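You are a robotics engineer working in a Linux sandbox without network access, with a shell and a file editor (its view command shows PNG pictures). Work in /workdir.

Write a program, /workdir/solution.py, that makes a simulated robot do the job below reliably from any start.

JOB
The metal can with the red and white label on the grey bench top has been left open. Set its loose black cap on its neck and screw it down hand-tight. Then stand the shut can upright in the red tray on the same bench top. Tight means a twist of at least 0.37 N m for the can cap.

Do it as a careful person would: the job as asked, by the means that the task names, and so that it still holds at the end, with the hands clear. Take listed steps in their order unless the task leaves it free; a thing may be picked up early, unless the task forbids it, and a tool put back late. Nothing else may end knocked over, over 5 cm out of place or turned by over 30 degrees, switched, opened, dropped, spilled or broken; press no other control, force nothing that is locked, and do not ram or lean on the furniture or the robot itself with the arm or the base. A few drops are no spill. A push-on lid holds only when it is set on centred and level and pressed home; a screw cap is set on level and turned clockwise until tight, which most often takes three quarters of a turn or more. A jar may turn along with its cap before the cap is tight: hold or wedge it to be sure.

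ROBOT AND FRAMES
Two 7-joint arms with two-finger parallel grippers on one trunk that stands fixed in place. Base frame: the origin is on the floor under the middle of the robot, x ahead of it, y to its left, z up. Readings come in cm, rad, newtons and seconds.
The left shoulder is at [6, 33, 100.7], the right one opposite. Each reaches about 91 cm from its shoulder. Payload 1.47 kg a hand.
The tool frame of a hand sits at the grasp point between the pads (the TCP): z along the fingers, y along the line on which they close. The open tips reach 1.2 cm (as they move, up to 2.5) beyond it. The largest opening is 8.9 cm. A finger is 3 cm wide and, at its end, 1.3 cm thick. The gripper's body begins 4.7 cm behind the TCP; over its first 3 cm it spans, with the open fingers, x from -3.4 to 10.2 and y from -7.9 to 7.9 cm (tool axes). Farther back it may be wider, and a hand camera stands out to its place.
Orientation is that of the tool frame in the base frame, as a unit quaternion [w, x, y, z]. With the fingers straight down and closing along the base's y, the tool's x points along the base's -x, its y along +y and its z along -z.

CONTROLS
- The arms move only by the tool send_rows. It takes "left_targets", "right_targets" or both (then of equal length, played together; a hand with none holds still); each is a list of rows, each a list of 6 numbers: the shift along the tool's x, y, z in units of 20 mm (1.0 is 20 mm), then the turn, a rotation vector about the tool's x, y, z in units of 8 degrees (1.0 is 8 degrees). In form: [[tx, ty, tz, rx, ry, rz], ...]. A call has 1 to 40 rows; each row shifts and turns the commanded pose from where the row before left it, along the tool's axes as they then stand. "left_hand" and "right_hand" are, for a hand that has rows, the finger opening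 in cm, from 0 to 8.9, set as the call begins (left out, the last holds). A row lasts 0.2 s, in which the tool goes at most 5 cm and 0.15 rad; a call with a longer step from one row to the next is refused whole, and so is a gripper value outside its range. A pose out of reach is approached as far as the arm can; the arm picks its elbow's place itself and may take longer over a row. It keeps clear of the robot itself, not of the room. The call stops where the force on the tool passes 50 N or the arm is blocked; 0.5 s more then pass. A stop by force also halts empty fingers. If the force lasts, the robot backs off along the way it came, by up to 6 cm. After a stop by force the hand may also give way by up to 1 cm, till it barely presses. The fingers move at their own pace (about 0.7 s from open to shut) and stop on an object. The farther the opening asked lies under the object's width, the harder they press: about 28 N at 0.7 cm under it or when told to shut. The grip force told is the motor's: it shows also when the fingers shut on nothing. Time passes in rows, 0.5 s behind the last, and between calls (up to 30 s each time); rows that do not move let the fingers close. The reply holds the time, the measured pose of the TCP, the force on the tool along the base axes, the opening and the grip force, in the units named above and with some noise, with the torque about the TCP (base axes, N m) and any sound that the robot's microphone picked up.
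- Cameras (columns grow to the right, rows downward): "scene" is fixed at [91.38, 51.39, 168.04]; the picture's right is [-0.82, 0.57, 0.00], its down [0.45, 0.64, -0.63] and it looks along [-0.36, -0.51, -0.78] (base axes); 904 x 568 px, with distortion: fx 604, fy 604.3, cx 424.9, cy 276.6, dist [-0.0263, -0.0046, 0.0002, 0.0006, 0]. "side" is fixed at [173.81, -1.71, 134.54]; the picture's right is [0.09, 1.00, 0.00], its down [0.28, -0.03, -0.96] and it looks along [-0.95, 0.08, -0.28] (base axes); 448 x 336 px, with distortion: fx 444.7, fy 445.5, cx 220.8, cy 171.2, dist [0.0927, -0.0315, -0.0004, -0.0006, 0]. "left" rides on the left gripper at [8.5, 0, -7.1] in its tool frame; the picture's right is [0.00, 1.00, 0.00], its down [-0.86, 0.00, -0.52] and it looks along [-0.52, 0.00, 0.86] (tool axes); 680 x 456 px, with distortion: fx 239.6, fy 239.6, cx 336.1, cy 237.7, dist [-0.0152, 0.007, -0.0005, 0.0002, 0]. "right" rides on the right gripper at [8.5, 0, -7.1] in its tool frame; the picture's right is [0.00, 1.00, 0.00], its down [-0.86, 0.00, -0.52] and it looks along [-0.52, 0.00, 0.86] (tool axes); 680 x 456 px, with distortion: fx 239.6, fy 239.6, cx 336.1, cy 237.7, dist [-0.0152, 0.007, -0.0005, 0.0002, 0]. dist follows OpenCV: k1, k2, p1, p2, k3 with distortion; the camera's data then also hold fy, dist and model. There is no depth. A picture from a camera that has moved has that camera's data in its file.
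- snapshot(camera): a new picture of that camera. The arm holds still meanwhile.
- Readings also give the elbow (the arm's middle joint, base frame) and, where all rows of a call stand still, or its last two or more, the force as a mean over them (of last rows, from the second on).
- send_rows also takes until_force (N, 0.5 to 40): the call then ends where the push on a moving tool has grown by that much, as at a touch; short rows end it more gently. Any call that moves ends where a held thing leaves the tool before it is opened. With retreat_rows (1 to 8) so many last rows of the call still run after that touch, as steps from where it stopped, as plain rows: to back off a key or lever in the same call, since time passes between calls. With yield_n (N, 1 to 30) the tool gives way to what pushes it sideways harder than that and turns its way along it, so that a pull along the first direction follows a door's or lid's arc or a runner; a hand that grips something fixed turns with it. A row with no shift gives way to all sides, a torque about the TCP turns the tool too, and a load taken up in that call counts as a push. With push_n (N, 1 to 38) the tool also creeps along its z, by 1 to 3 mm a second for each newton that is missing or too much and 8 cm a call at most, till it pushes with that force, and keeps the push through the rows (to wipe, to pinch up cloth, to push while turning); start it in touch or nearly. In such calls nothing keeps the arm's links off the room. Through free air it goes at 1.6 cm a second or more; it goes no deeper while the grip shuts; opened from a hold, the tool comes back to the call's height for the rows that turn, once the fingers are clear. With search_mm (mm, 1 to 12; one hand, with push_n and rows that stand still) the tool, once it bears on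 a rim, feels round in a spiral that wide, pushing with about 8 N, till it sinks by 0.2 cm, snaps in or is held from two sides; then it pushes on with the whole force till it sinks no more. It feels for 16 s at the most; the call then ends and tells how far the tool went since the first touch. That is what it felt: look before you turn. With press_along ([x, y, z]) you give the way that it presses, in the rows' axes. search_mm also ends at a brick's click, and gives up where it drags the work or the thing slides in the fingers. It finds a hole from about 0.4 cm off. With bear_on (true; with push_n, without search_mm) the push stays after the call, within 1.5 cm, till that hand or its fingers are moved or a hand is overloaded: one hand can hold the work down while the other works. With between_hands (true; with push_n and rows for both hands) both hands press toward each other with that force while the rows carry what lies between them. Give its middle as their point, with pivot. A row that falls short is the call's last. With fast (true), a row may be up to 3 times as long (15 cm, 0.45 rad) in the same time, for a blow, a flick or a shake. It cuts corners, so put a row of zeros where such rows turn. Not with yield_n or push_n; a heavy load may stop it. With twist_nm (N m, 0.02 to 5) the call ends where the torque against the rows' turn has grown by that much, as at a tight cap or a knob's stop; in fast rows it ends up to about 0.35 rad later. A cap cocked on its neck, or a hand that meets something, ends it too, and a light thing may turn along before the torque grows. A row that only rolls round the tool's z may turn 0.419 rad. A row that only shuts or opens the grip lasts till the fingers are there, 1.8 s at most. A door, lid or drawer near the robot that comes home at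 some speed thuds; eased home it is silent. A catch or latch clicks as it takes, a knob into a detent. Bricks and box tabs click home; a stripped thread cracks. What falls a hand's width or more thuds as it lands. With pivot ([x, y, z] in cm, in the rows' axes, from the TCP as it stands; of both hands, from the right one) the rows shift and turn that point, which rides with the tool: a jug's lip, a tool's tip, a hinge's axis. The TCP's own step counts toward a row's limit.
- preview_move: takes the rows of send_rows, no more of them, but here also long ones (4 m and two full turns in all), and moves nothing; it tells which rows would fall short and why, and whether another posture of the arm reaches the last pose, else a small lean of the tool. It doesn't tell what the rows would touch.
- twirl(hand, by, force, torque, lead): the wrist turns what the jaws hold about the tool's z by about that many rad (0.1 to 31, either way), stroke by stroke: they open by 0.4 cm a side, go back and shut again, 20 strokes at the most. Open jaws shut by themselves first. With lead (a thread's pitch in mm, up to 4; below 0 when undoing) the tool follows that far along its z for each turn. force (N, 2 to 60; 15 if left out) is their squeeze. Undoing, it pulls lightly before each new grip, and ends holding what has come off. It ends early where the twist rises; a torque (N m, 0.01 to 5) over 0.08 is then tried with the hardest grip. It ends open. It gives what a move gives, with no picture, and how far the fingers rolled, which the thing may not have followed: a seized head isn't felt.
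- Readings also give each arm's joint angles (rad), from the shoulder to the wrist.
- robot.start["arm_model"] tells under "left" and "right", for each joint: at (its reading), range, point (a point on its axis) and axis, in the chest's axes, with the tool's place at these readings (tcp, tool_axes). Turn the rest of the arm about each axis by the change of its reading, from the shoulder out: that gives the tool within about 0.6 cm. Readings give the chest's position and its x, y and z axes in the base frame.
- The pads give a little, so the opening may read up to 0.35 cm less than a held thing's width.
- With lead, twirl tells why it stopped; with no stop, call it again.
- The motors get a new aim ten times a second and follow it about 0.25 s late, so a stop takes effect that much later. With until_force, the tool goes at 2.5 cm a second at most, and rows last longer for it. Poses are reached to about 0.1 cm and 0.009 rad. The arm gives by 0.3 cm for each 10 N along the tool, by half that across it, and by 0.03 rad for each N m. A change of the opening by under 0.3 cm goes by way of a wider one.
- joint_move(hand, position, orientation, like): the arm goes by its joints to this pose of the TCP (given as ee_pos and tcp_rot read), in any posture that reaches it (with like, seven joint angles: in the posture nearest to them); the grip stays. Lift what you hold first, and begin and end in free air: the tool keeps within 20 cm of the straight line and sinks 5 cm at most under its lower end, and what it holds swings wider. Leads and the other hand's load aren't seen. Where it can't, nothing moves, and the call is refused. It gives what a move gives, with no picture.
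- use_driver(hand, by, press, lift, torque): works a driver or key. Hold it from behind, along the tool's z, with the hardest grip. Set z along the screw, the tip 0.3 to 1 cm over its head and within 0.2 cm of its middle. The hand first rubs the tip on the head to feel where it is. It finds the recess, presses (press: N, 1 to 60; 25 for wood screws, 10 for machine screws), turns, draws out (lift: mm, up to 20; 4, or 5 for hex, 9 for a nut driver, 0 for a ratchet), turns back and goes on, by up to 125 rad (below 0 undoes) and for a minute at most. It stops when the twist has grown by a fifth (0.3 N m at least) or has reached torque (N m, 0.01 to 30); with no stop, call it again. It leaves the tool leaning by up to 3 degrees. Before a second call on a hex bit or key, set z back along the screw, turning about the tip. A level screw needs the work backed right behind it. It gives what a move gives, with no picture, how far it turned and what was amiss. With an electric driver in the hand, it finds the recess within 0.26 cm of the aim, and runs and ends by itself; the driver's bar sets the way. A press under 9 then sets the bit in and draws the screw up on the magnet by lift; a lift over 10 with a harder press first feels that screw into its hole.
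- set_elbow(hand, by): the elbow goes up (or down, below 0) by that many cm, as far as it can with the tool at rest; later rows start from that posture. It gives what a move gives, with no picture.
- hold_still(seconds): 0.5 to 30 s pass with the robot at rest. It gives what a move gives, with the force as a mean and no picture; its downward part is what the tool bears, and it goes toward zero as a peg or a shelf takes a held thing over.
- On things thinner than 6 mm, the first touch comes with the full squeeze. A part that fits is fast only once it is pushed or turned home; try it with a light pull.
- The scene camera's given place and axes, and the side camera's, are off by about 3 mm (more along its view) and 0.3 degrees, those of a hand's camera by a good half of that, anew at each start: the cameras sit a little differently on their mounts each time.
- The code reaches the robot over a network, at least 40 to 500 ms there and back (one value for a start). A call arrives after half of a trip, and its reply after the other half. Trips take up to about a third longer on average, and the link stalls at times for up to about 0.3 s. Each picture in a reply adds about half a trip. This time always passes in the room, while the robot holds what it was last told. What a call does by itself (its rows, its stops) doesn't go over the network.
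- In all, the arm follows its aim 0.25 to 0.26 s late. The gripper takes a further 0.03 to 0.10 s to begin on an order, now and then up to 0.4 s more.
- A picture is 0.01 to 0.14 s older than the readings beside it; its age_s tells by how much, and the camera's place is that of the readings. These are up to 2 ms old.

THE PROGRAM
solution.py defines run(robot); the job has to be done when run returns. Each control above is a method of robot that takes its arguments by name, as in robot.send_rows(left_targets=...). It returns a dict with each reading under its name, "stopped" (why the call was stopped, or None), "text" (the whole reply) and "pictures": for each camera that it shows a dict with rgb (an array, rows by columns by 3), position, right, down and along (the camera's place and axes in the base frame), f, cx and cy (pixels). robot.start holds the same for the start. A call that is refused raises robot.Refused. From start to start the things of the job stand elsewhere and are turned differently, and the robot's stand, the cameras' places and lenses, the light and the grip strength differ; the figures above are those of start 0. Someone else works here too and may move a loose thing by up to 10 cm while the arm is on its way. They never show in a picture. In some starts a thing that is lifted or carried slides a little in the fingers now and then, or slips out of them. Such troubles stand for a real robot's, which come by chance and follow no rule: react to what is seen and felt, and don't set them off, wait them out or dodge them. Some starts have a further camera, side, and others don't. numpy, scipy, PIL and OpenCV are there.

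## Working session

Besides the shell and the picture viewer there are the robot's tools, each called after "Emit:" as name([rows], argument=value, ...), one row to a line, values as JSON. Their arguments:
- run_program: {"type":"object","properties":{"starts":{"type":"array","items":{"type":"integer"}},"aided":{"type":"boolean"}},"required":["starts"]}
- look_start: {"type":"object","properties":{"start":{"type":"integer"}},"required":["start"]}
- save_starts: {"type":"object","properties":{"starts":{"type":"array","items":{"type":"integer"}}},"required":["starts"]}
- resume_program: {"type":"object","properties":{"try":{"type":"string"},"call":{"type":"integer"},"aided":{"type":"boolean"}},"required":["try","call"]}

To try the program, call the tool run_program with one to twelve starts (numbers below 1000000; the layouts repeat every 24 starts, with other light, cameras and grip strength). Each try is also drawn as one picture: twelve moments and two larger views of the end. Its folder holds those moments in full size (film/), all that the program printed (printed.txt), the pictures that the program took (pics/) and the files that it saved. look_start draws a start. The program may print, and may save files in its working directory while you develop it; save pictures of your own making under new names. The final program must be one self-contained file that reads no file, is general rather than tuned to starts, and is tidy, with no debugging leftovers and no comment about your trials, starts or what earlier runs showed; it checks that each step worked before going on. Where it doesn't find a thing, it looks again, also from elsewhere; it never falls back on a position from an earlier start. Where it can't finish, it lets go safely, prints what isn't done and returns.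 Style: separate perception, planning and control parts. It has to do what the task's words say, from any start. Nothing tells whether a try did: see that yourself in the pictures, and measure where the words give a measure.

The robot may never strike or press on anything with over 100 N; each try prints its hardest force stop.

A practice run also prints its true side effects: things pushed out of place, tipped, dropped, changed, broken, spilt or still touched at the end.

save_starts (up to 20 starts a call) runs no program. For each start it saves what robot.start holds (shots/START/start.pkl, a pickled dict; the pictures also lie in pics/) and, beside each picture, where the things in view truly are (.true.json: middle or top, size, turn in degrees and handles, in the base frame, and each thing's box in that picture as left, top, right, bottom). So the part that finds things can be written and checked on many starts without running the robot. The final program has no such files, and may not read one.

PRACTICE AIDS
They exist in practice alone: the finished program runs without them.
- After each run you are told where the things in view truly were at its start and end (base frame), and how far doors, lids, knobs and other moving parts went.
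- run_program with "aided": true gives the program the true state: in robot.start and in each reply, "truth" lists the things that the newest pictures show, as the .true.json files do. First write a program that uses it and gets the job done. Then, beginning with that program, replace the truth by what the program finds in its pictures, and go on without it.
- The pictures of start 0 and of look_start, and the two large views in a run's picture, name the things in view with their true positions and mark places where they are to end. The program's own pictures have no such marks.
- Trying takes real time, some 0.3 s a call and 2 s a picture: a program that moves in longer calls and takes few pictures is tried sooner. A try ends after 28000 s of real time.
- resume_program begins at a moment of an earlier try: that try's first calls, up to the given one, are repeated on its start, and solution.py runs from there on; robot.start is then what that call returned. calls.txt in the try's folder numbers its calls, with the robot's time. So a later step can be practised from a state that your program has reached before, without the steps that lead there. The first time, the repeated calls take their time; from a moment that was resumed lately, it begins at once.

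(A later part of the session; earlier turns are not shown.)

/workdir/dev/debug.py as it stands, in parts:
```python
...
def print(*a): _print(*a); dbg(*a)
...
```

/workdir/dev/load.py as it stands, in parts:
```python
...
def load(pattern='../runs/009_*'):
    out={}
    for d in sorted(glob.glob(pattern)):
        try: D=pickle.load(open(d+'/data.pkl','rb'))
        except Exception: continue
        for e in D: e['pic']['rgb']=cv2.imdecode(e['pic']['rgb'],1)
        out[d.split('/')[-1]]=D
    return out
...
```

```bash
cd /workdir/dev; cat p4_control.py
```

```text
# -------------------------------------------------------------------------------------- control

class Setback(Exception):
    """A step has not gone as planned."""


class Slip(Setback):
    """A held thing has slid far in the fingers, or out of them."""


def required(found, trouble):
    if found is None:
        raise Setback(trouble)
    return found


class Hand:
    """One arm with its gripper and its camera."""

    STILL = [0.0] * 6
    ELBOW_OUT = [-1.7, 1.5, 2.4, 2.0, -1.2, 1.5, 0.0]   # joint angles
    MOST_SLIDE = 6.0   # by which a held can may have sunk in the fingers

    def __init__(self, robot, readings, side, reach):
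        self.robot, self.readings, self.side, self.reach = robot, readings, side, reach
        self.mount = camera_mount(robot.start["pictures"][side], self.position, self.rotation)
        self.taken_at = None   # the pose in which it took what it holds
        self.taken_width = 0.0  # the opening then
        self.highest = 0.0     # how high it has carried that

    def reading(self, name):
        return np.array(self.readings[f"{self.side}_{name}"])

    @property
    def position(self):
        return self.reading("ee_pos")

    @property
    def rotation(self):
        return Rotation.from_quat(np.roll(self.reading("tcp_rot"), -1)).as_matrix()

    @property
    def pose(self):
        heading, tilt, rise = Rotation.from_matrix(self.rotation * [1, -1, -1]).as_euler("ZXY", degrees=True)
        return Pose(self.position, self.reach.unwound(heading, self.position), -rise, tilt)

    @property
    def width(self):
        return float(self.reading("width"))

    def look(self):
        picture = self.robot.snapshot(camera=self.side)["pictures"][self.side]
        place, axes = self.mount
        return View(picture, self.position + self.rotation @ place, axes @ self.rotation.T)

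    def call(self, control, **arguments):
        """Runs one of the robot's controls; returns why it stopped early, or None."""
        reply = getattr(self.robot, control)(**arguments)
        self.readings.update(reply)
        return reply["stopped"]

    def send(self, rows, opening=None, **options):
        if opening is not None:
            options[f"{self.side}_hand"] = opening
        for first in range(0, len(rows), 40):
            stopped = self.call("send_rows", **{f"{self.side}_targets": rows[first:first + 40]}, **options)
            if stopped:
                return stopped
        return None

    def rows(self, way, step):
        """The rows that lead straight from pose to pose, at most step cm each."""
        rows, frame = [], self.rotation
        for start, goal in zip((self.pose, *way), way):
            count = 1 + int(max(np.linalg.norm(goal.position - start.position) / step,
                                np.linalg.norm(goal.angles - start.angles) / max(6.5, step)))
            shift = (goal.position - start.position) / count
            for angles in np.linspace(start.angles, goal.angles, count + 1)[1:]:
                turn = Rotation.from_matrix(frame.T @ hand_rotation(*angles))
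                rows.append([*(shift @ frame / 2), *(turn.as_rotvec(degrees=True) / 8)])
                frame = hand_rotation(*angles)
        return np.array(rows).tolist()

    def swing_to(self, pose, like):
        """Goes to a pose by its joints, into the posture nearest to those joint angles."""
        rotation = Rotation.from_matrix(pose.rotation)
        self.call("joint_move", hand=self.side, position=pose.position.tolist(),
                  orientation=np.roll(rotation.as_quat(), 1).tolist(), like=like)

    def rest(self, pose):
        """Takes up the posture with the elbow out at the side, which keeps the wrist well bent."""
        self.swing_to(pose, self.ELBOW_OUT)
        drop = self.reading("elbow")[2] - self.reach.shoulder[2] - 3.5
        if abs(drop) > 2:
            self.call("set_elbow", hand=self.side, by=-drop)

    def can_follow(self, way):
        preview = self.robot.preview_move(**{f"{self.side}_targets": self.rows(way, step=25)})
        return "every row is in reach" in preview["text"]

    def line_up(self, start, *way):
        """Goes to start, in free air, in a posture from which the arm can follow the whole way."""
        if start.lean < 70:
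            self.move(start)
            if self.can_follow(way):
                return
        outward = np.radians(self.reach.heading_to(start.position)) * (1 if self.side == "right" else -1)
        for swivel in (0.0, -0.9, 0.9):   # with the elbow up, as level fingers need it
            with suppress(self.robot.Refused):
                self.swing_to(start, [outward + swivel, 0.5, -swivel, 1.5, 0.0, 0.5, 0.0])
                if self.can_follow(way):
                    return
        raise Setback(f"the {self.side} arm cannot follow the planned way")

    def move(self, *way, step=3.0, **options):
        """Goes straight from pose to pose; returns why it stopped early, or None."""
        return self.send(self.rows(way, step), **options)

    def go(self, *way, within=0.4, **options):
        """Goes along the poses and makes sure that it is at the last, still holding what it held."""
        goal = way[-1]
        if self.taken_at:
            self.highest = max(self.highest, *(pose.position[2] for pose in way))
        for poses in [way] + 4 * [[goal]]:
            stopped = self.move(*poses, **options)
            self.check_hold()
            miss = np.linalg.norm(goal.position - self.position)
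            if stopped or miss < within or miss > 3:
                break
        if miss > within + 0.3:
            raise Setback(f"the {self.side} hand did not get through: {stopped or 'out of reach'}")

    def has_slipped(self):
        return self.taken_at is not None and self.width < self.taken_width - 0.6

    def check_hold(self):
        if self.has_slipped():
            raise Slip(f"what the {self.side} hand held has slipped")

    def touch_down(self, depth):
        """Sinks gently by at most that depth; tells if it met something."""
        return self.move(self.pose.shifted(up=-depth), step=0.3, until_force=3) is not None

    def take(self, widths, thing):
        """Shuts the fingers and makes sure that they hold something of about that width."""
        self.send([self.STILL] * 4, opening=0.0)
        if not widths[0] < self.width < widths[1]:
            raise Setback(f"the {self.side} hand missed the {thing}")
        self.taken_at, self.taken_width, self.highest = self.pose, self.width, self.position[2]

    def let_go(self):
        self.taken_at = None
        self.send([self.STILL] * 3, opening=OPEN if self.width > HALF_OPEN - 1 else HALF_OPEN)

    def put_down(self, pose, slack):
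        """Lowers what it holds and lets go if it comes to stand within slack of the hand's pose."""
        self.move(pose.shifted(up=-slack), step=0.5, until_force=3)
        self.check_hold()
        slide = self.position[2] - pose.position[2]
        if not -slack + 0.1 < slide < self.MOST_SLIDE:
            raise Setback("it did not come to stand where it should")
        self.let_go()
        if slide > 2.0:
            raise Slip(f"what the {self.side} hand held had slid by {slide:.0f} cm")

    def put_back(self):
        """Sets down what it still holds and lets go: where it took it, or close by if it hangs low."""
        if self.taken_at and self.width > 1.0 and self.highest > self.taken_at.position[2]:
            goal, distance = self.taken_at, apart(self.position, self.taken_at.position)
            if self.has_slipped() and distance > 3:
                aside = (self.position - goal.position) * [1, 1, 0] * (1 - 3 / distance)
                goal = replace(goal, position=goal.position + aside)
            self.move(self.pose.at_height(self.highest), step=1.0)
            self.move(goal.at_height(self.highest), step=2.0)
            if self.width > 1.0:
                self.move(goal.shifted(up=-0.5), step=0.5, until_force=3)
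        if self.taken_at or self.width < HALF_OPEN - 1:
            self.let_go()


class Job:
    """The steps of the job, and the choice of the next one."""

    MOST_ROUNDS, MOST_REPEATS = 20, 3
    FREE_AIR = 30.0   # over the bench: from this height on, an arm may swing by its joints
    VIEWPOINTS = [{"right": Pose(np.array([54.0, -20.0, 116.0]), 15, 42),
                   "left": Pose(np.array([54.0, 24.0, 116.0]), -10, 42)},
                  {"right": Pose(np.array([66.0, -32.0, 116.0]), 10, 35),
                   "left": Pose(np.array([52.0, 44.0, 116.0]), -5, 42)},
                  {"right": Pose(np.array([52.0, -2.0, 116.0]), 25, 42),
                   "left": Pose(np.array([68.0, 36.0, 116.0]), 0, 35)},
                  {"right": Pose(np.array([54.0, -42.0, 116.0]), 10, 42),
                   "left": Pose(np.array([70.0, 4.0, 116.0]), -15, 38)}]
    RESTS = {"right": Pose(np.array([50.0, -48.0, 118.0]), 25, 45),
             "left": Pose(np.array([50.0, 48.0, 118.0]), -25, 45)}
    CAP_WIDTHS, BODY_WIDTHS = (3.8, 4.5), (7.2, 8.3)
    SEAT_HEADING, SEATED_HEIGHT = 75.0, 15.9   # the hand's heading; the height of the cap's foot
    MEETING_OFFSET, MEETING_HEADING = (4.0, 0.0, 32.0), 55.0   # where the cap changes hands, from the can

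    def __init__(self, robot):
        self.robot = robot
        self.planner = Planner(robot.start)
        readings = dict(robot.start)
        self.hands = {side: Hand(robot, readings, side, self.planner.reach[side])
                      for side in ("right", "left")}
        self.left, self.right = self.hands["left"], self.hands["right"]
        self.bench = self.edge = None
        self.tight = False
        self.set_down = False   # whether the can was last set down gently
        self.tray_home = None   # where the tray stood before a slipping can may have pushed it
        self.undone = "the cap is not screwed tight and the can is not in the tray"

    def run(self):
        setbacks = []
        self.clear_hands()
        for _ in range(self.MOST_ROUNDS):
            try:
                if not self.next_step(self.survey()):
                    print("Done: the can is shut tight and stands in the tray.")
                    return
                setbacks.clear()
            except (Setback, self.robot.Refused) as setback:
                print(f"Setback: {setback}")
                if not isinstance(setback, Slip):
                    setbacks.append(str(setback))
            self.clear_hands()
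            if setbacks and setbacks.count(setbacks[-1]) == self.MOST_REPEATS:
                break
        print(f"Not done: {self.undone}.")

    def next_step(self, scene):
        """Takes the step that the scene calls for; tells if there was one."""
        home = self.tray_home or scene.tray
        if scene.cap is not None or not self.tight:
            self.undone = "the cap is not screwed tight and the can is not in the tray"
            if scene.cap_axis is not None:
                self.topple_cap(scene)
            elif self.planner.work_room(scene, scene.can, scene.cap):
                self.shut_can(scene)
            else:
                self.make_room(scene)
        elif not (scene.tray.contains(scene.can) and self.set_down):
            self.undone = "the can is shut tight, but it does not stand in the tray"
            self.move_can(scene, required(self.planner.next_place_for_shut_can(scene),
                                          "there is no way into the tray"))
        elif apart(scene.tray.centre, home.centre) > 3 or abs(tray_turn(scene.tray, home)) > 18:
            self.undone = "the shut can stands in the tray, but the tray is not back in its place"
            self.move_tray(scene, home)
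        else:
            return False
        return True

    def clear_hands(self):
        """Both hands let go, draw back along their fingers and go to rest, each on its own side."""
        for side, hand in self.hands.items():
            try:
                hand.put_back()
                if self.bench is not None and hand.position[2] < self.bench + self.FREE_AIR - 1:
                    hand.move(hand.pose.shifted(back=8), step=1.5)
                    hand.move(hand.pose.shifted(up=max(self.bench + 25 - hand.position[2], 0)))
                    hand.move(self.RESTS[side], opening=OPEN)
                hand.rest(self.RESTS[side])
            except self.robot.Refused as refusal:
                print(f"The {side} hand could not go to rest: {refusal}")

    def line_up(self, side, *way):
        """Brings a hand over the first pose of its way, the other one at rest unless it is holding."""
        hand, other = (self.left, self.right) if side == "left" else (self.right, self.left)
        if not other.taken_at:
            other.go(self.RESTS[other.side])
        hand.line_up(self.planner.raised(side, way[0], self.bench + self.FREE_AIR), *way)
        return hand

    # ---- looking

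    def survey(self):
        """Finds all things, from further viewpoints if the first don't show them."""
        views = []
        for viewpoints in self.VIEWPOINTS:
            for side, hand in self.hands.items():
                hand.go(viewpoints[side])
            views += [hand.look() for hand in self.hands.values()]
            if self.bench is None:
                self.bench = find_bench_height(views)
                if self.bench is None:
                    continue
                first_views = [View(picture) for picture in self.robot.start["pictures"].values()]
                self.edge = find_front_edge(views + first_views, self.bench)
            scene = read_scene(views, self.bench, self.edge, last_resort=viewpoints is self.VIEWPOINTS[-1])
            if scene is not None:
                return scene
        raise Setback("could not find the can, its cap or the tray")

    @staticmethod
    def confirm(view, looks, place, thing):
        """Where the view shows a thing, provided that it is still about at that place."""
        found = find_thing([view], looks, place[2], near=place, height_spread=0.1)
        if found is None or apart(found, place) > 1.2:
            raise Setback(f"the {thing} is no longer where it was")
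        return found

    # ---- moving things

    def make_room(self, scene):
        """Moves the can or the cap so that both hands can work on the can."""
        planner = self.planner
        place = planner.work_place(scene, scene.cap)
        if place is None and scene.cap is not None:
            place = required(planner.work_place(scene, None), "there is no room to work in")
            parking_places = planner.parking_places(scene, place)
            shift = planner.cap_shift(scene, parking_places)
            if shift is not None:
                self.move_cap(scene, *shift)
                return
            place = planner.free_place_for_can(scene, parking_places)
        self.move_can(scene, required(place, "there is no room to work in"))

    def take_can(self, grasp, scene, *onward):
        """Takes hold of the can's body from the side and leaves it standing; returns its place."""
        back, can, shut = self.planner.CAN_APPROACH, scene.can, scene.cap is None
        lookout = grasp.pose(can, back + 4, up=0.3 * grasp.lean - 13)
        try:
            hand = self.line_up(grasp.side, lookout, grasp.pose(can, back), grasp.pose(can), *onward)
        except Setback:
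            self.planner.awkward_grasps.append(grasp)
            raise
        hand.go(lookout, opening=OPEN)
        can = self.confirm(hand.look(), SHUT_CAN if shut else OPEN_CAN, can, "can")
        hand.go(grasp.pose(can, back))
        view = hand.look()
        can = required(refine_can_from_side(view, can, shut), "the can is no longer where it was")
        if tray_has_moved(view, scene.tray):
            raise Setback("the tray is no longer where it was")
        hand.go(grasp.pose(can, back=7), within=0.15)
        hand.go(grasp.pose(can), within=0.2, step=1.0, until_force=4)
        hand.take(self.BODY_WIDTHS, "can")
        return can

    def move_can(self, scene, goal):
        grasp = required(self.planner.carry_grasp(scene, goal), "the can cannot be grasped")
        hand, lift = self.hands[grasp.side], self.planner.carry_height(scene, goal)
        over_goal = grasp.pose(goal, up=lift)
        can = self.take_can(grasp, scene, grasp.pose(scene.can, up=lift), over_goal, grasp.pose(goal))
        self.set_down = False
        over_wall = lift > TRAY_HEIGHT
        step = 2.5 if over_wall else 1.5
        try:
            hand.go(grasp.pose(can, up=lift), within=0.7, step=step)
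            lifted = can + hand.position - hand.taken_at.position
            if over_wall and scene.cap is None and shut_can_hangs_low(hand.look(), lifted):
                raise Slip("the can has slid down in the fingers")
            hand.go(over_goal, within=0.7, step=step)
            hand.put_down(grasp.pose(goal), slack=0.8)
        except Slip:
            self.tray_home = self.tray_home or scene.tray
            raise
        self.set_down = True

    def move_tray(self, scene, home):
        """Draws the tray over the bench by one of its walls."""
        grasp, spot, goal = required(self.planner.tray_grasp(scene, home), "the tray cannot be grasped")
        hand = self.line_up(grasp.side, grasp.pose(spot, back=12), grasp.pose(spot), goal)
        hand.go(grasp.pose(spot, back=12), grasp.pose(spot, back=4), opening=HALF_OPEN, step=2.0)
        hand.go(grasp.pose(spot), step=0.5, until_force=4)
        hand.take((-1.0, 1.5), "tray")
        hand.go(goal.shifted(up=0.3), step=0.5, until_force=10)
        hand.let_go()

    def take_cap(self, grasp, cap, above):
        """Picks the cap up, coming from the pose above, and feels the bench; returns where it lay."""
        hand = self.hands[grasp.side]
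        hand.go(above, opening=HALF_OPEN)
        cap = self.confirm(hand.look(), LOOSE_CAP, cap, "cap")
        hand.go(grasp.pose(cap, back=5), step=2.0)
        cap = self.confirm(hand.look(), LOOSE_CAP, cap, "cap")
        hand.go(grasp.pose(cap, back=0.3), within=0.15, step=0.5, until_force=3)
        if not hand.touch_down(1.5):
            raise Setback("the fingers did not reach the bench")
        felt_bench = hand.position[2] - HALF_OPEN_TIP_REACH
        hand.go(hand.pose.shifted(up=0.4), within=0.15)
        hand.take(self.CAP_WIDTHS, "cap")
        if grasp.lean == 0:
            self.bench = felt_bench
        return cap

    def move_cap(self, scene, grasp, goal):
        above = grasp.pose(scene.cap, back=self.planner.CAP_CARRY_HEIGHT)
        hand = self.line_up(grasp.side, above, grasp.pose(scene.cap), grasp.pose(goal))
        cap = self.take_cap(grasp, scene.cap, above)
        there = replace(hand.pose, position=hand.position + goal - cap)
        hand.go(hand.pose.shifted(up=CLEARANCE), step=0.5)
        hand.go(there.shifted(up=CLEARANCE), step=1.5)
        hand.put_down(there, slack=0.6)

    # ---- shutting the can

    def shut_can(self, scene):
        self.tight = False
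        hold = self.planner.hold_grasp(scene, scene.can, scene.cap)
        can = self.take_can(hold, scene)
        if scene.cap is None:
            can = self.look_down_on(can, SHUT_CAN)
        else:
            blocks = tray_blocks(scene.tray) + can_blocks(can) + holding_hand_blocks(can, hold.heading)
            grasp = required(self.planner.upright_cap_grasp(scene.cap, blocks, least_room=0.7),
                             "no room round the cap")
            above = Pose(self.planner.overhead(scene.cap), grasp.heading)
            can = self.look_down_on(can, OPEN_CAN, above, grasp.pose(scene.cap), above,
                                    grasp.pose(can, up=CAN_HEIGHT))
            cap = self.take_cap(grasp, scene.cap, above)
            can[2] = cap[2] = self.bench
            upturned = looks_upturned(self.right.look(), cap)
            overhang = cap - self.right.position
            overhang -= (overhang @ self.right.rotation[:, 1]) * self.right.rotation[:, 1]
            on_rim = Pose(can + CAN_HEIGHT * UP - overhang, grasp.heading)
            self.right.go(above, on_rim.shifted(up=1.5), step=3.5)
            if upturned:
                self.turn_cap_over(can, on_rim, above, hold)
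                return
            self.seat_cap(can, on_rim, overhang)
        self.screw_cap(can)
        self.tight = True

    def look_down_on(self, can, looks, *onward):
        """The can's place, as the upright right hand sees it with its camera straight above."""
        beside = can - self.right.mount[0][0] * unit(self.SEAT_HEADING)
        lookout = Pose(self.planner.overhead(beside), self.SEAT_HEADING)
        hand = self.line_up("right", lookout, *onward, Pose(can + CAN_HEIGHT * UP, self.SEAT_HEADING))
        hand.go(lookout, within=0.25, step=2.0)
        return self.confirm(hand.look(), looks, can, "can")

    def seat_cap(self, can, on_rim, overhang):
        """Lowers the held cap till it sits over the neck; overhang leads from the TCP to its foot."""
        hand = self.right
        for _ in range(2):
            hand.move(on_rim.shifted(up=-1.2), step=0.5, until_force=3)
            hand.send([hand.STILL] * 5, push_n=8, search_mm=5)
            hand.check_hold()
            expected = hand.position + overhang
            height = cap_foot_height(hand.look(), expected) or expected[2]
            if height - can[2] < self.SEATED_HEIGHT + 0.45:
                hand.let_go()
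                return
            hand.go(hand.pose.at_height(on_rim.position[2] + 1.5), step=0.5)
            if height - expected[2] > 0.5:
                break
            hand.go(on_rim.shifted(up=1.5), within=0.12, step=0.5)
        raise Setback("the cap did not go over the neck")

    def screw_cap(self, can):
        """Runs the seated cap down its thread, then tightens it while the twist is measured."""
        hand = self.right
        grip = can + (self.SEATED_HEIGHT - 0.1 + TIP_REACH) * UP
        hand.go(Pose(grip, self.SEAT_HEADING), within=0.15, step=0.5)
        if not any(hand.call("twirl", hand="right", by=2 * np.pi, force=20, torque=0.3, lead=4)
                   for _ in range(3)):
            raise Setback("the cap turns without getting tight")
        hand.go(Pose(grip - 0.25 * UP, self.SEAT_HEADING), within=0.15, opening=HALF_OPEN)
        hand.take(self.CAP_WIDTHS, "cap")
        twist = 0.0
        for _ in range(20):
            hand.send([[0, 0, 0, 0, 0, 3 / 8]] + [hand.STILL] * 3)
            twist = max(twist, hand.reading("torque")[2])
            if twist > AIMED_TORQUE:
                break
        shut = can + (SHUT_HEIGHT - CAP_HEIGHT) * UP
        height = cap_foot_height(hand.look(), shut) or shut[2]
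        hand.let_go()
        if twist < TIGHT_TORQUE + 0.1:
            raise Setback(f"the twist rose to only {twist:.2f} N m")
        if height > shut[2] + 0.5:
            raise Setback("the cap has jammed before it was right down")
        print(f"The cap is tightened to {twist:.2f} N m.")

    # ---- righting a cap that has fallen

    def topple_cap(self, scene):
        """Pushes a cap that stands on its rim over, with the tips of the shut fingers."""
        grasp, start = required(self.planner.toppling_way(scene), "no room round the cap")
        way = [grasp.pose(start, back=8, up=3), grasp.pose(start, up=3), grasp.pose(scene.cap, up=3)]
        hand = self.line_up(grasp.side, *way)
        hand.go(way[0], opening=0.0)
        hand.go(*way[1:], step=0.5, until_force=5)

    def turn_cap_over(self, can, on_rim, above, hold):
        """Turns over the upturned cap that the right hand holds, and lays it back on the bench.

        The right hand leaves it on the can's mouth; the left one takes it from there and hands it
        back, closed side first. above is the right hand's pose over the cap's place on the bench.
        """
        left, right = self.left, self.right
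        on_bench, mouth = right.taken_at, can + CAN_HEIGHT * UP
        right.put_down(on_rim, slack=0.6)
        right.go(right.pose.shifted(up=3.0))
        self.clear_hands()
        grasp = pinch("left", hold.heading, 60, 0.15)
        self.line_up("left", grasp.pose(mouth, back=8), grasp.pose(mouth))
        left.go(grasp.pose(mouth, back=8), opening=HALF_OPEN, within=0.15)
        left.go(grasp.pose(mouth), within=0.2, step=1.0, until_force=3)
        left.take(self.CAP_WIDTHS, "cap")
        left.go(grasp.pose(mouth, up=10))
        self.pass_cap(grasp, Pose(can + self.MEETING_OFFSET, self.MEETING_HEADING, 90.0))
        right.taken_at = on_bench
        self.line_up("right", above, on_bench)
        right.go(above, on_bench.shifted(up=CLEARANCE))
        right.put_down(on_bench, slack=0.6)

    def pass_cap(self, grasp, meeting):
        """The left hand, turned on its side, offers the cap to the right one in the pose meeting."""
        left, right = self.left, self.right
        closed_side = -grasp.position(np.zeros(3)) @ grasp.rotation   # in the left hand's tool frame
        offer = Pose(meeting.shifted(back=CAP_HEIGHT - TIP_REACH).position,
                     meeting.heading + 180 + grasp.lean, lean=90.0, tilt=-90.0)
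        offer.position -= offer.rotation @ closed_side
        left.swing_to(offer, left.ELBOW_OUT)
        try:
            left.check_hold()
            right.line_up(meeting.shifted(back=14), meeting)
            right.go(meeting.shifted(back=5), within=0.15, opening=HALF_OPEN)
            right.go(meeting, within=0.2, step=1.0, until_force=3)
            right.take(self.CAP_WIDTHS, "cap")
            left.let_go()
        finally:
            right.move(right.pose.shifted(back=10), step=1.5)
            left.rest(self.RESTS["left"])


def run(robot):
    Job(robot).run()
```

```bash
cd /workdir/dev; cat debug.py; echo ------; cat exp28.py; echo ------; cat exp26.py; echo -----; cat t_lie.py; echo ----; cat brief.sh; cat ../summ.py | head -60; ls ../runs | tail -30
```

```text
# ---- development wrapper
import pickle, time, traceback
np.set_printoptions(precision=2, suppress=True, linewidth=200)
_LOG = []
_OUT = open('log.txt', 'w'); _print = print
def dbg(*a): _print(*a, file=_OUT, flush=True)
def print(*a): _print(*a); dbg(*a)
class _Spy:
    def __init__(s, robot):
        s.r = robot; s.start = robot.start; s.Refused = robot.Refused; s.known = {}; s.n = 0; s.last = dict(robot.start); s.said = {}
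        s.note(robot.start)
    def note(s, rep):
        for t in rep.get('truth', []) or []:
            if 'can' in t['name'] or 'red parts' in t['name']:
                s.known[t['name']] = t
                key = (t['centre'], t.get('tilt'), t.get('yaw'))
                old = s.said.get(t['name'])
                if old is None or np.abs(np.subtract(old[0], key[0])).max() > 0.15 or abs((old[1] or 0) - (key[1] or 0)) > 1 or abs(((old[2] or 0) - (key[2] or 0) + 180) % 360 - 180) > 2:
                    s.said[t['name']] = key; dbg('        TRUE', t['name'][-8:], *key)
    def __getattr__(s, name):
        def f(**kw):
            s.n += 1
            try: rep = getattr(s.r, name)(**kw)
            except s.Refused as e:
                dbg('  REFUSED', name, np.round(kw.get('position', 0), 1), str(e)[:260]); s.n -= 1; raise
            if name == 'snapshot':
                p = dict(rep['pictures'][kw['camera']]); p['rgb'] = cv2.imencode('.png', p['rgb'])[1]
                dbg(f'  #{s.n} snap', kw['camera']); s.note(rep)
                _LOG.append(dict(n=s.n, cam=kw['camera'], pic=p, truth=dict(s.known), read={k: v for k, v in s.last.items() if k.startswith(('left_', 'right_'))}))
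                return rep
            if name == 'preview_move':
                s.n -= 1; dbg('      preview', rep['text'][:300].replace('\n', ' ')); return rep
            s.last = rep
            h = kw.get('hand') or ('left' if 'left_targets' in kw else 'right')
            opts = {k: v for k, v in kw.items() if not k.endswith('targets') and k not in ('hand', 'position', 'orientation', 'like')}
            extra = [l for l in rep['text'].split('\n') if 'sound' in l.lower() or 'heard' in l.lower() or name == 'twirl' and not l.startswith(('left_', 'right_', 'chest', 't:'))]
            dbg(f"  #{s.n} [{rep['t']:.0f}] {h[0]} {name[:5]} {len(kw.get(h + '_targets', []))} {opts or ''} p={np.array(rep[h + '_ee_pos'])} F={np.array(rep[h + '_wrist_force']).round(0)} Tz={rep[h + '_torque'][2]} w={rep[h + '_width']} q={np.array(rep[h + '_joint angles']).round(1)} ez={rep[h + '_elbow'][2]:.0f} {str(rep['stopped'] or '')[:90]} {extra or ''}")
            s.note(rep)
            return rep
        return f
def _traced(name):
    g = globals()[name]
    def f(*a, **k):
        t0 = time.process_time(); out = g(*a, **k)
        dbg(f'      {name} ->', out, f'({time.process_time() - t0:.1f}s)')
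        return out
    globals()[name] = f
for _n in ('read_scene', 'find_bench_height', 'cap_foot_height', 'refine_can_from_side', 'find_thing', 'find_tray', 'tray_has_moved', 'shut_can_hangs_low', 'looks_upturned', 'find_cap_on_rim'): _traced(_n)
def _step(name):
    g = getattr(Job, name)
    def f(*a, **k):
        dbg('==', name); return g(*a, **k)
    setattr(Job, name, f)
for _n in [n for n in ('survey', 'move_can', 'move_cap', 'move_tray', 'take_can', 'take_cap', 'seat_cap', 'screw_cap', 'clear_hands', 'right_can', 'turn_cap_over', 'pass_cap', 'topple_cap') if hasattr(Job, n)]: _step(_n)
_run = run
def run(robot):
    try:
        (globals().get('experiment') or _run)(_Spy(robot))
    finally:
        pickle.dump(dict(log=_LOG, start={k: v for k, v in robot.start.items() if k != 'truth'}), open('data.pkl', 'wb'))
------
class Stop(BaseException): pass
def stage(spy, job, stop):
    rng=np.random.default_rng(int(abs(spy.start['left_ee_pos'][0]*100)))
    mv=job.move_can; done=[0]
    def move_can(scene,goal):
        if done[0] or not scene.tray.contains(goal):
            return mv(scene,goal)
        done[0]=1
        grasp=job.planner.carry_grasp(scene,goal); h=job.hands[grasp.side]
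        can=job.take_can(grasp,scene)
        away=heading_of(can-scene.tray.centre)
        for _ in range(99):
            d=rng.uniform(-130,130)
            tip=can+18*unit(d)
            if min(gap(p,tray_blocks(scene.tray)) for p in np.linspace(can,tip,6))>4.5 and tip[0]>scene.edge+3: break
        p=h.pose; turn=Rotation.from_rotvec(np.radians(36)*unit(d+90)); pivot=can+CAN_RADIUS*unit(d)
        R=turn.as_matrix()@p.rotation; pos=pivot+turn.apply(p.position-pivot)
        hd,t,r=Rotation.from_matrix(R*[1,-1,-1]).as_euler('ZXY',degrees=True)
        print('TIP toward',round(d),'from',can)
        h.move(p.shifted(up=1.5),Pose(pos+1.0*UP,hd,-r,t),step=1.0); h.let_go()
        h.move(h.pose.shifted(back=9),step=1.5); spy.hold_still(seconds=4); spy.snapshot(camera='scene')
        c,k=spy.known['empty cement can'],spy.known['can cap']
        print('LIES',c['centre'],c['tilt'],round(heading_of(np.subtract(k['centre'],c['centre']))))
        if stop:
            job.clear_hands()
            try: job.survey()
            except Setback: pass
            raise Stop
        raise Slip('fake')
    job.move_can=move_can
def experiment(spy):
    job=Job(spy); stage(spy,job,STOP)
    try: job.run()
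    except Stop: pass
STOP=True
------
def experiment(spy):
    job=Job(spy); rng=np.random.default_rng(int(abs(spy.start['left_ee_pos'][0]*100)))
    go=job.right.go; n=[0]
    def fake_go(*way,**kw):
        h=job.right
        if kw.get('step')==3.5 and h.taken_at and spy.known['can cap']['tilt']<20 and n[0]<4 and not getattr(job,'had',0):
            rows=h.rows(way,3.5); k=int(rng.integers(4,7))
            h.send(rows[:k]); p=h.position
            h.send(rows[k:k+2]+[h.STILL]*8,opening=HALF_OPEN); spy.hold_still(seconds=3)
            h.taken_at=None; n[0]+=1
            print('DROP row',k,'of',len(rows),'at',p)
            raise Slip('fake')
        if spy.known.get('can cap',{}).get('tilt',0)>20 and not getattr(job,'had',0):
            job.had=1; print('CAP',spy.known['can cap']['centre'],spy.known['can cap']['tilt'])
        go(*way,**kw)
    job.right.go=fake_go
    pc=job.pass_cap
    def pass_cap(*a):
        pc(*a); h=job.right
        spy.snapshot(camera='right'); t=spy.known['can cap']
        print('PASSED w',h.width,'cap in tool',(np.array(t['centre'])-h.position)@h.rotation,'tilt',t['tilt'])
    job.pass_cap=pass_cap
    job.run()
-----
from dl import *
import os,time
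from multiprocessing import Pool
def one(name):
    r=Run(name); ns=sorted(r.log)[-8:]; views=[r.view(n) for n in ns]
    c,k=r.true(ns[-1],'cement can'),r.true(ns[-1],'can cap')
    if not c: return name+' no truth'
    hd=heading_of(np.subtract(k['centre'],c['centre'])); foot=np.array(c['centre'])-8.4*unit(hd); foot[2]=80
    s=f"{name} tilt {c['tilt']} true {foot[:2]} {hd:.0f}"
    if c['tilt']>80 and c['centre'][2]>80:
        f,h,sup=fit_lying_can(views,foot,hd,3); s+=f" at truth: {(f-foot)[:2]} {h-hd:.1f} {sup}"
    t=time.process_time(); out=find_lying_can(views,80.)
    s+=f"\n      found {None if out is None else ((out[0]-foot)[:2],round((out[1]-hd+180)%360-180,1))} {time.process_time()-t:.1f}s"
    return s
if __name__=='__main__':
    names=[os.path.basename(d) for a in sys.argv[1:] for d in sorted(glob.glob('/workdir/runs/'+a))]
    with Pool(6) as P:
        for s in P.imap(one,names): print(s)
----
#!/bin/sh
for d in /workdir/runs/$1*; do echo "--- $(basename $d)"; grep -h "^Setback\|^Done\|^Not done\|tightened\|^== move\|^== seat\|^== stand\|^== right\|^== turn\|search_mm\|Error\|Traceback" $d/log.txt | cut -c1-150 | sed 's/^  #[0-9]* \[[0-9]*\] r send_ 5//' | tr '\n' '|' ; echo; done
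import pickle,json,glob,numpy as np,sys
from PIL import Image, ImageDraw
ss=sorted(int(p.split('/')[1]) for p in glob.glob('shots/*/start.pkl'))
for i in ss:
    s=pickle.load(open(f'shots/{i}/start.pkl','rb'))
    th={}
    for f in glob.glob(f'shots/{i}/pics/*.true.json'):
        for t in json.load(open(f))['things']: th[t['name']]=t
    sc=s['pictures']['scene']
    print(i,list(s['pictures']),s['chest position'],s['left_ee_pos'],s['right_ee_pos'],sc['position'],sc['along'],sc['f'],sc['rgb'].shape,s['pictures']['left']['f'])
    for n,t in th.items(): print('    ',n,t['centre'],t['size'],t['yaw'],t['foot_top_z'])
for k in range(0,len(ss),6):
    im=Image.new('RGB',(904*2,568*3))
    for j,i in enumerate(ss[k:k+6]):
        a=Image.open(f'shots/{i}/pics/000_scene.png'); ImageDraw.Draw(a).text((5,5),str(i),fill='yellow')
        im.paste(a,((j%2)*904,(j//2)*568))
    im.save(f'pics/sheet{k//6}.png')
055_start440
055_start443
055_start446
055_start448
056_start464
056_start465
056_start466
056_start467
056_start468
056_start469
056_start470
056_start471
056_start472
056_start473
056_start474
056_start475
057_start475
058_start475
059_start440
059_start441
059_start442
059_start443
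059_start444
059_start445
059_start446
059_start448
059_start449
059_start450
059_start455
059_start456
```

```bash
cd /workdir; python3 - <<'E'
import pickle,glob,numpy as np
s=pickle.load(open(sorted(glob.glob('shots/*/start.pkl'))[0],'rb'))
for k in ('left','right'): print(k,s['arm_model'][k]['range'])
E
grep -h "LIES\|TIP\|read_scene" runs/059*/log.txt | cut -c1-170 | grep -v "Scene(bench" | head -90; tail -30 runs/056_start475/printed.txt; ls runs/056_start475 runs/057_start475 runs/058_start475; cat dev/dl.py
```

```text
left [[-3.05433, 3.05433], [-2.02458, 2.05949], [-3.05433, 3.05433], [-0.05236, 3.15905], [-3.05433, 3.05433], [-1.65806, 3.10669], [-3.05433, 3.05433]]
right [[-3.05433, 3.05433], [-2.02458, 2.05949], [-3.05433, 3.05433], [-0.05236, 3.15905], [-3.05433, 3.05433], [-1.65806, 3.10669], [-3.05433, 3.05433]]
      read_scene -> None (2.4s)
TIP toward 13 from [76.87  8.16 79.99]
LIES [90.1, 9.6, 84.0] 90 24
      read_scene -> None (2.2s)
      read_scene -> None (4.5s)
      read_scene -> None (6.6s)
      read_scene -> None (9.1s)
      read_scene -> None (2.3s)
TIP toward -66 from [73.9  13.59 80.  ]
LIES [85.7, 8.2, 84.0] 90 -53
      read_scene -> None (2.5s)
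      read_scene -> None (4.2s)
      read_scene -> None (6.8s)
      read_scene -> None (8.5s)
      read_scene -> None (2.1s)
TIP toward -41 from [70.04 -9.53 80.  ]
LIES [71.0, -10.5, 88.4] 0 0
      read_scene -> None (2.6s)
      read_scene -> None (2.2s)
TIP toward -9 from [67.14  3.37 80.01]
LIES [76.3, -3.2, 84.0] 90 -24
      read_scene -> None (2.2s)
      read_scene -> None (4.4s)
      read_scene -> None (7.0s)
      read_scene -> None (8.5s)
      read_scene -> None (2.0s)
TIP toward -6 from [77.81 28.8  80.02]
LIES [-1.8, -48.2, 4.0] 90 0
      read_scene -> None (2.5s)
      read_scene -> None (4.4s)
      read_scene -> None (6.9s)
      read_scene -> None (8.9s)
      read_scene -> None (1.9s)
TIP toward -73 from [73.16  9.96 80.03]
LIES [78.3, 2.4, 84.0] 90 -66
      read_scene -> None (2.5s)
      read_scene -> None (4.5s)
      read_scene -> None (6.1s)
      read_scene -> None (7.8s)
      read_scene -> None (2.2s)
TIP toward -90 from [70.56 10.98 80.01]
LIES [58.5, 7.6, 84.0] 90 -124
      read_scene -> None (2.1s)
      read_scene -> None (4.4s)
      read_scene -> None (6.4s)
      read_scene -> None (8.6s)
      read_scene -> None (2.3s)
TIP toward -14 from [70.95 14.54 80.04]
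LIES [82.3, 16.0, 83.9] 90 -4
      read_scene -> None (2.4s)
      read_scene -> None (3.9s)
      read_scene -> None (6.9s)
      read_scene -> None (8.6s)
      read_scene -> None (2.4s)
TIP toward -79 from [72.5  -0.34 79.99]
LIES [71.8, -11.7, 84.0] 90 -89
      read_scene -> None (2.2s)
      read_scene -> None (4.5s)
      read_scene -> None (6.8s)
      read_scene -> None (8.4s)
      read_scene -> None (2.7s)
TIP toward 20 from [76.26 15.29 80.  ]
LIES [88.0, 13.4, 84.0] 90 11
      read_scene -> None (2.3s)
      read_scene -> None (4.6s)
      read_scene -> None (6.9s)
      read_scene -> None (7.8s)
      read_scene -> None (2.2s)
TIP toward 12 from [ 67.76 -10.91  80.  ]
LIES [78.5, -7.5, 84.0] 90 18
      read_scene -> None (2.1s)
      read_scene -> None (4.6s)
      read_scene -> None (6.5s)
      read_scene -> None (8.8s)
      read_scene -> None (2.1s)
TIP toward -83 from [79.76  8.58 80.02]
LIES [80.2, -1.6, 84.0] 90 -98
      read_scene -> None (2.7s)
      read_scene -> None (4.0s)
      read_scene -> None (6.2s)
      read_scene -> None (8.1s)
The cap is tightened to 0.68 N m.
Setback: what the right hand held has slipped
Setback: could not find the can, its cap or the tray
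Setback: could not find the can, its cap or the tray
Setback: could not find the can, its cap or the tray
Not done: the can is shut tight, but it does not stand in the tray.
runs/056_start475:
calls.txt
film
film.png
pics
printed.txt
solution.py

runs/057_start475:
calls.txt
film
film.png
pics
printed.txt
solution.py

runs/058_start475:
calls.txt
film
film.png
pics
printed.txt
solution.py
import pickle,glob,cv2,numpy as np,json,sys
exec(open('/workdir/dev/p0_head.py').read()+open('/workdir/dev/p1_see.py').read()+open('/workdir/dev/p2_find.py').read()+open('/workdir/dev/p3_plan.py').read())
np.set_printoptions(precision=2,suppress=True,linewidth=150)
def Rof(read,h):
    return Rotation.from_quat(np.roll(read[h+'_tcp_rot'],-1)).as_matrix()
class Run:
    def __init__(s,name):
        D=pickle.load(open(glob.glob(f'/workdir/runs/{name}')[0]+'/data.pkl','rb')); s.start=D['start']; s.log={e['n']:e for e in D['log']}
        s.mount={h:camera_mount(s.start['pictures'][h],np.array(s.start[h+'_ee_pos']),Rof(s.start,h)) for h in ('left','right')}
    def view(s,n):
        e=s.log[n]; p=dict(e['pic']); p['rgb']=cv2.imdecode(p['rgb'],1); h=e['cam']
        if h not in s.mount: return View(p)
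        R=Rof(e['read'],h); m=s.mount[h]
        return View(p,np.array(e['read'][h+'_ee_pos'])+R@m[0],m[1]@R.T)
    def tcp(s,n): e=s.log[n]; return np.array(e['read'][e['cam']+'_ee_pos'])
    def true(s,n,name):
        for k,t in s.log[n]['truth'].items():
            if name in k: return t
def draw(view,outlines,box=None,scale=3,reach=3):
    im=cv2.resize(view.rgb[...,::-1],None,fx=scale,fy=scale,interpolation=cv2.INTER_CUBIC)
    for o in outlines:
        px=view.project(o.points); e,_,f=find_edge_points(view,o,reach)
        for a,b,ok in zip(px,e,f):
            cv2.circle(im,tuple(((a+.5)*scale).astype(int)),1,(0,255,0),-1)
            if ok: cv2.circle(im,tuple(((b+.5)*scale).astype(int)),1,(0,0,255),-1)
    if box is not None:
        c=view.project(box[0]); r=box[1]
        im=cv2.getRectSubPix(im,(2*r*scale,2*r*scale),tuple(map(float,(c+.5)*scale)))
    return im
```

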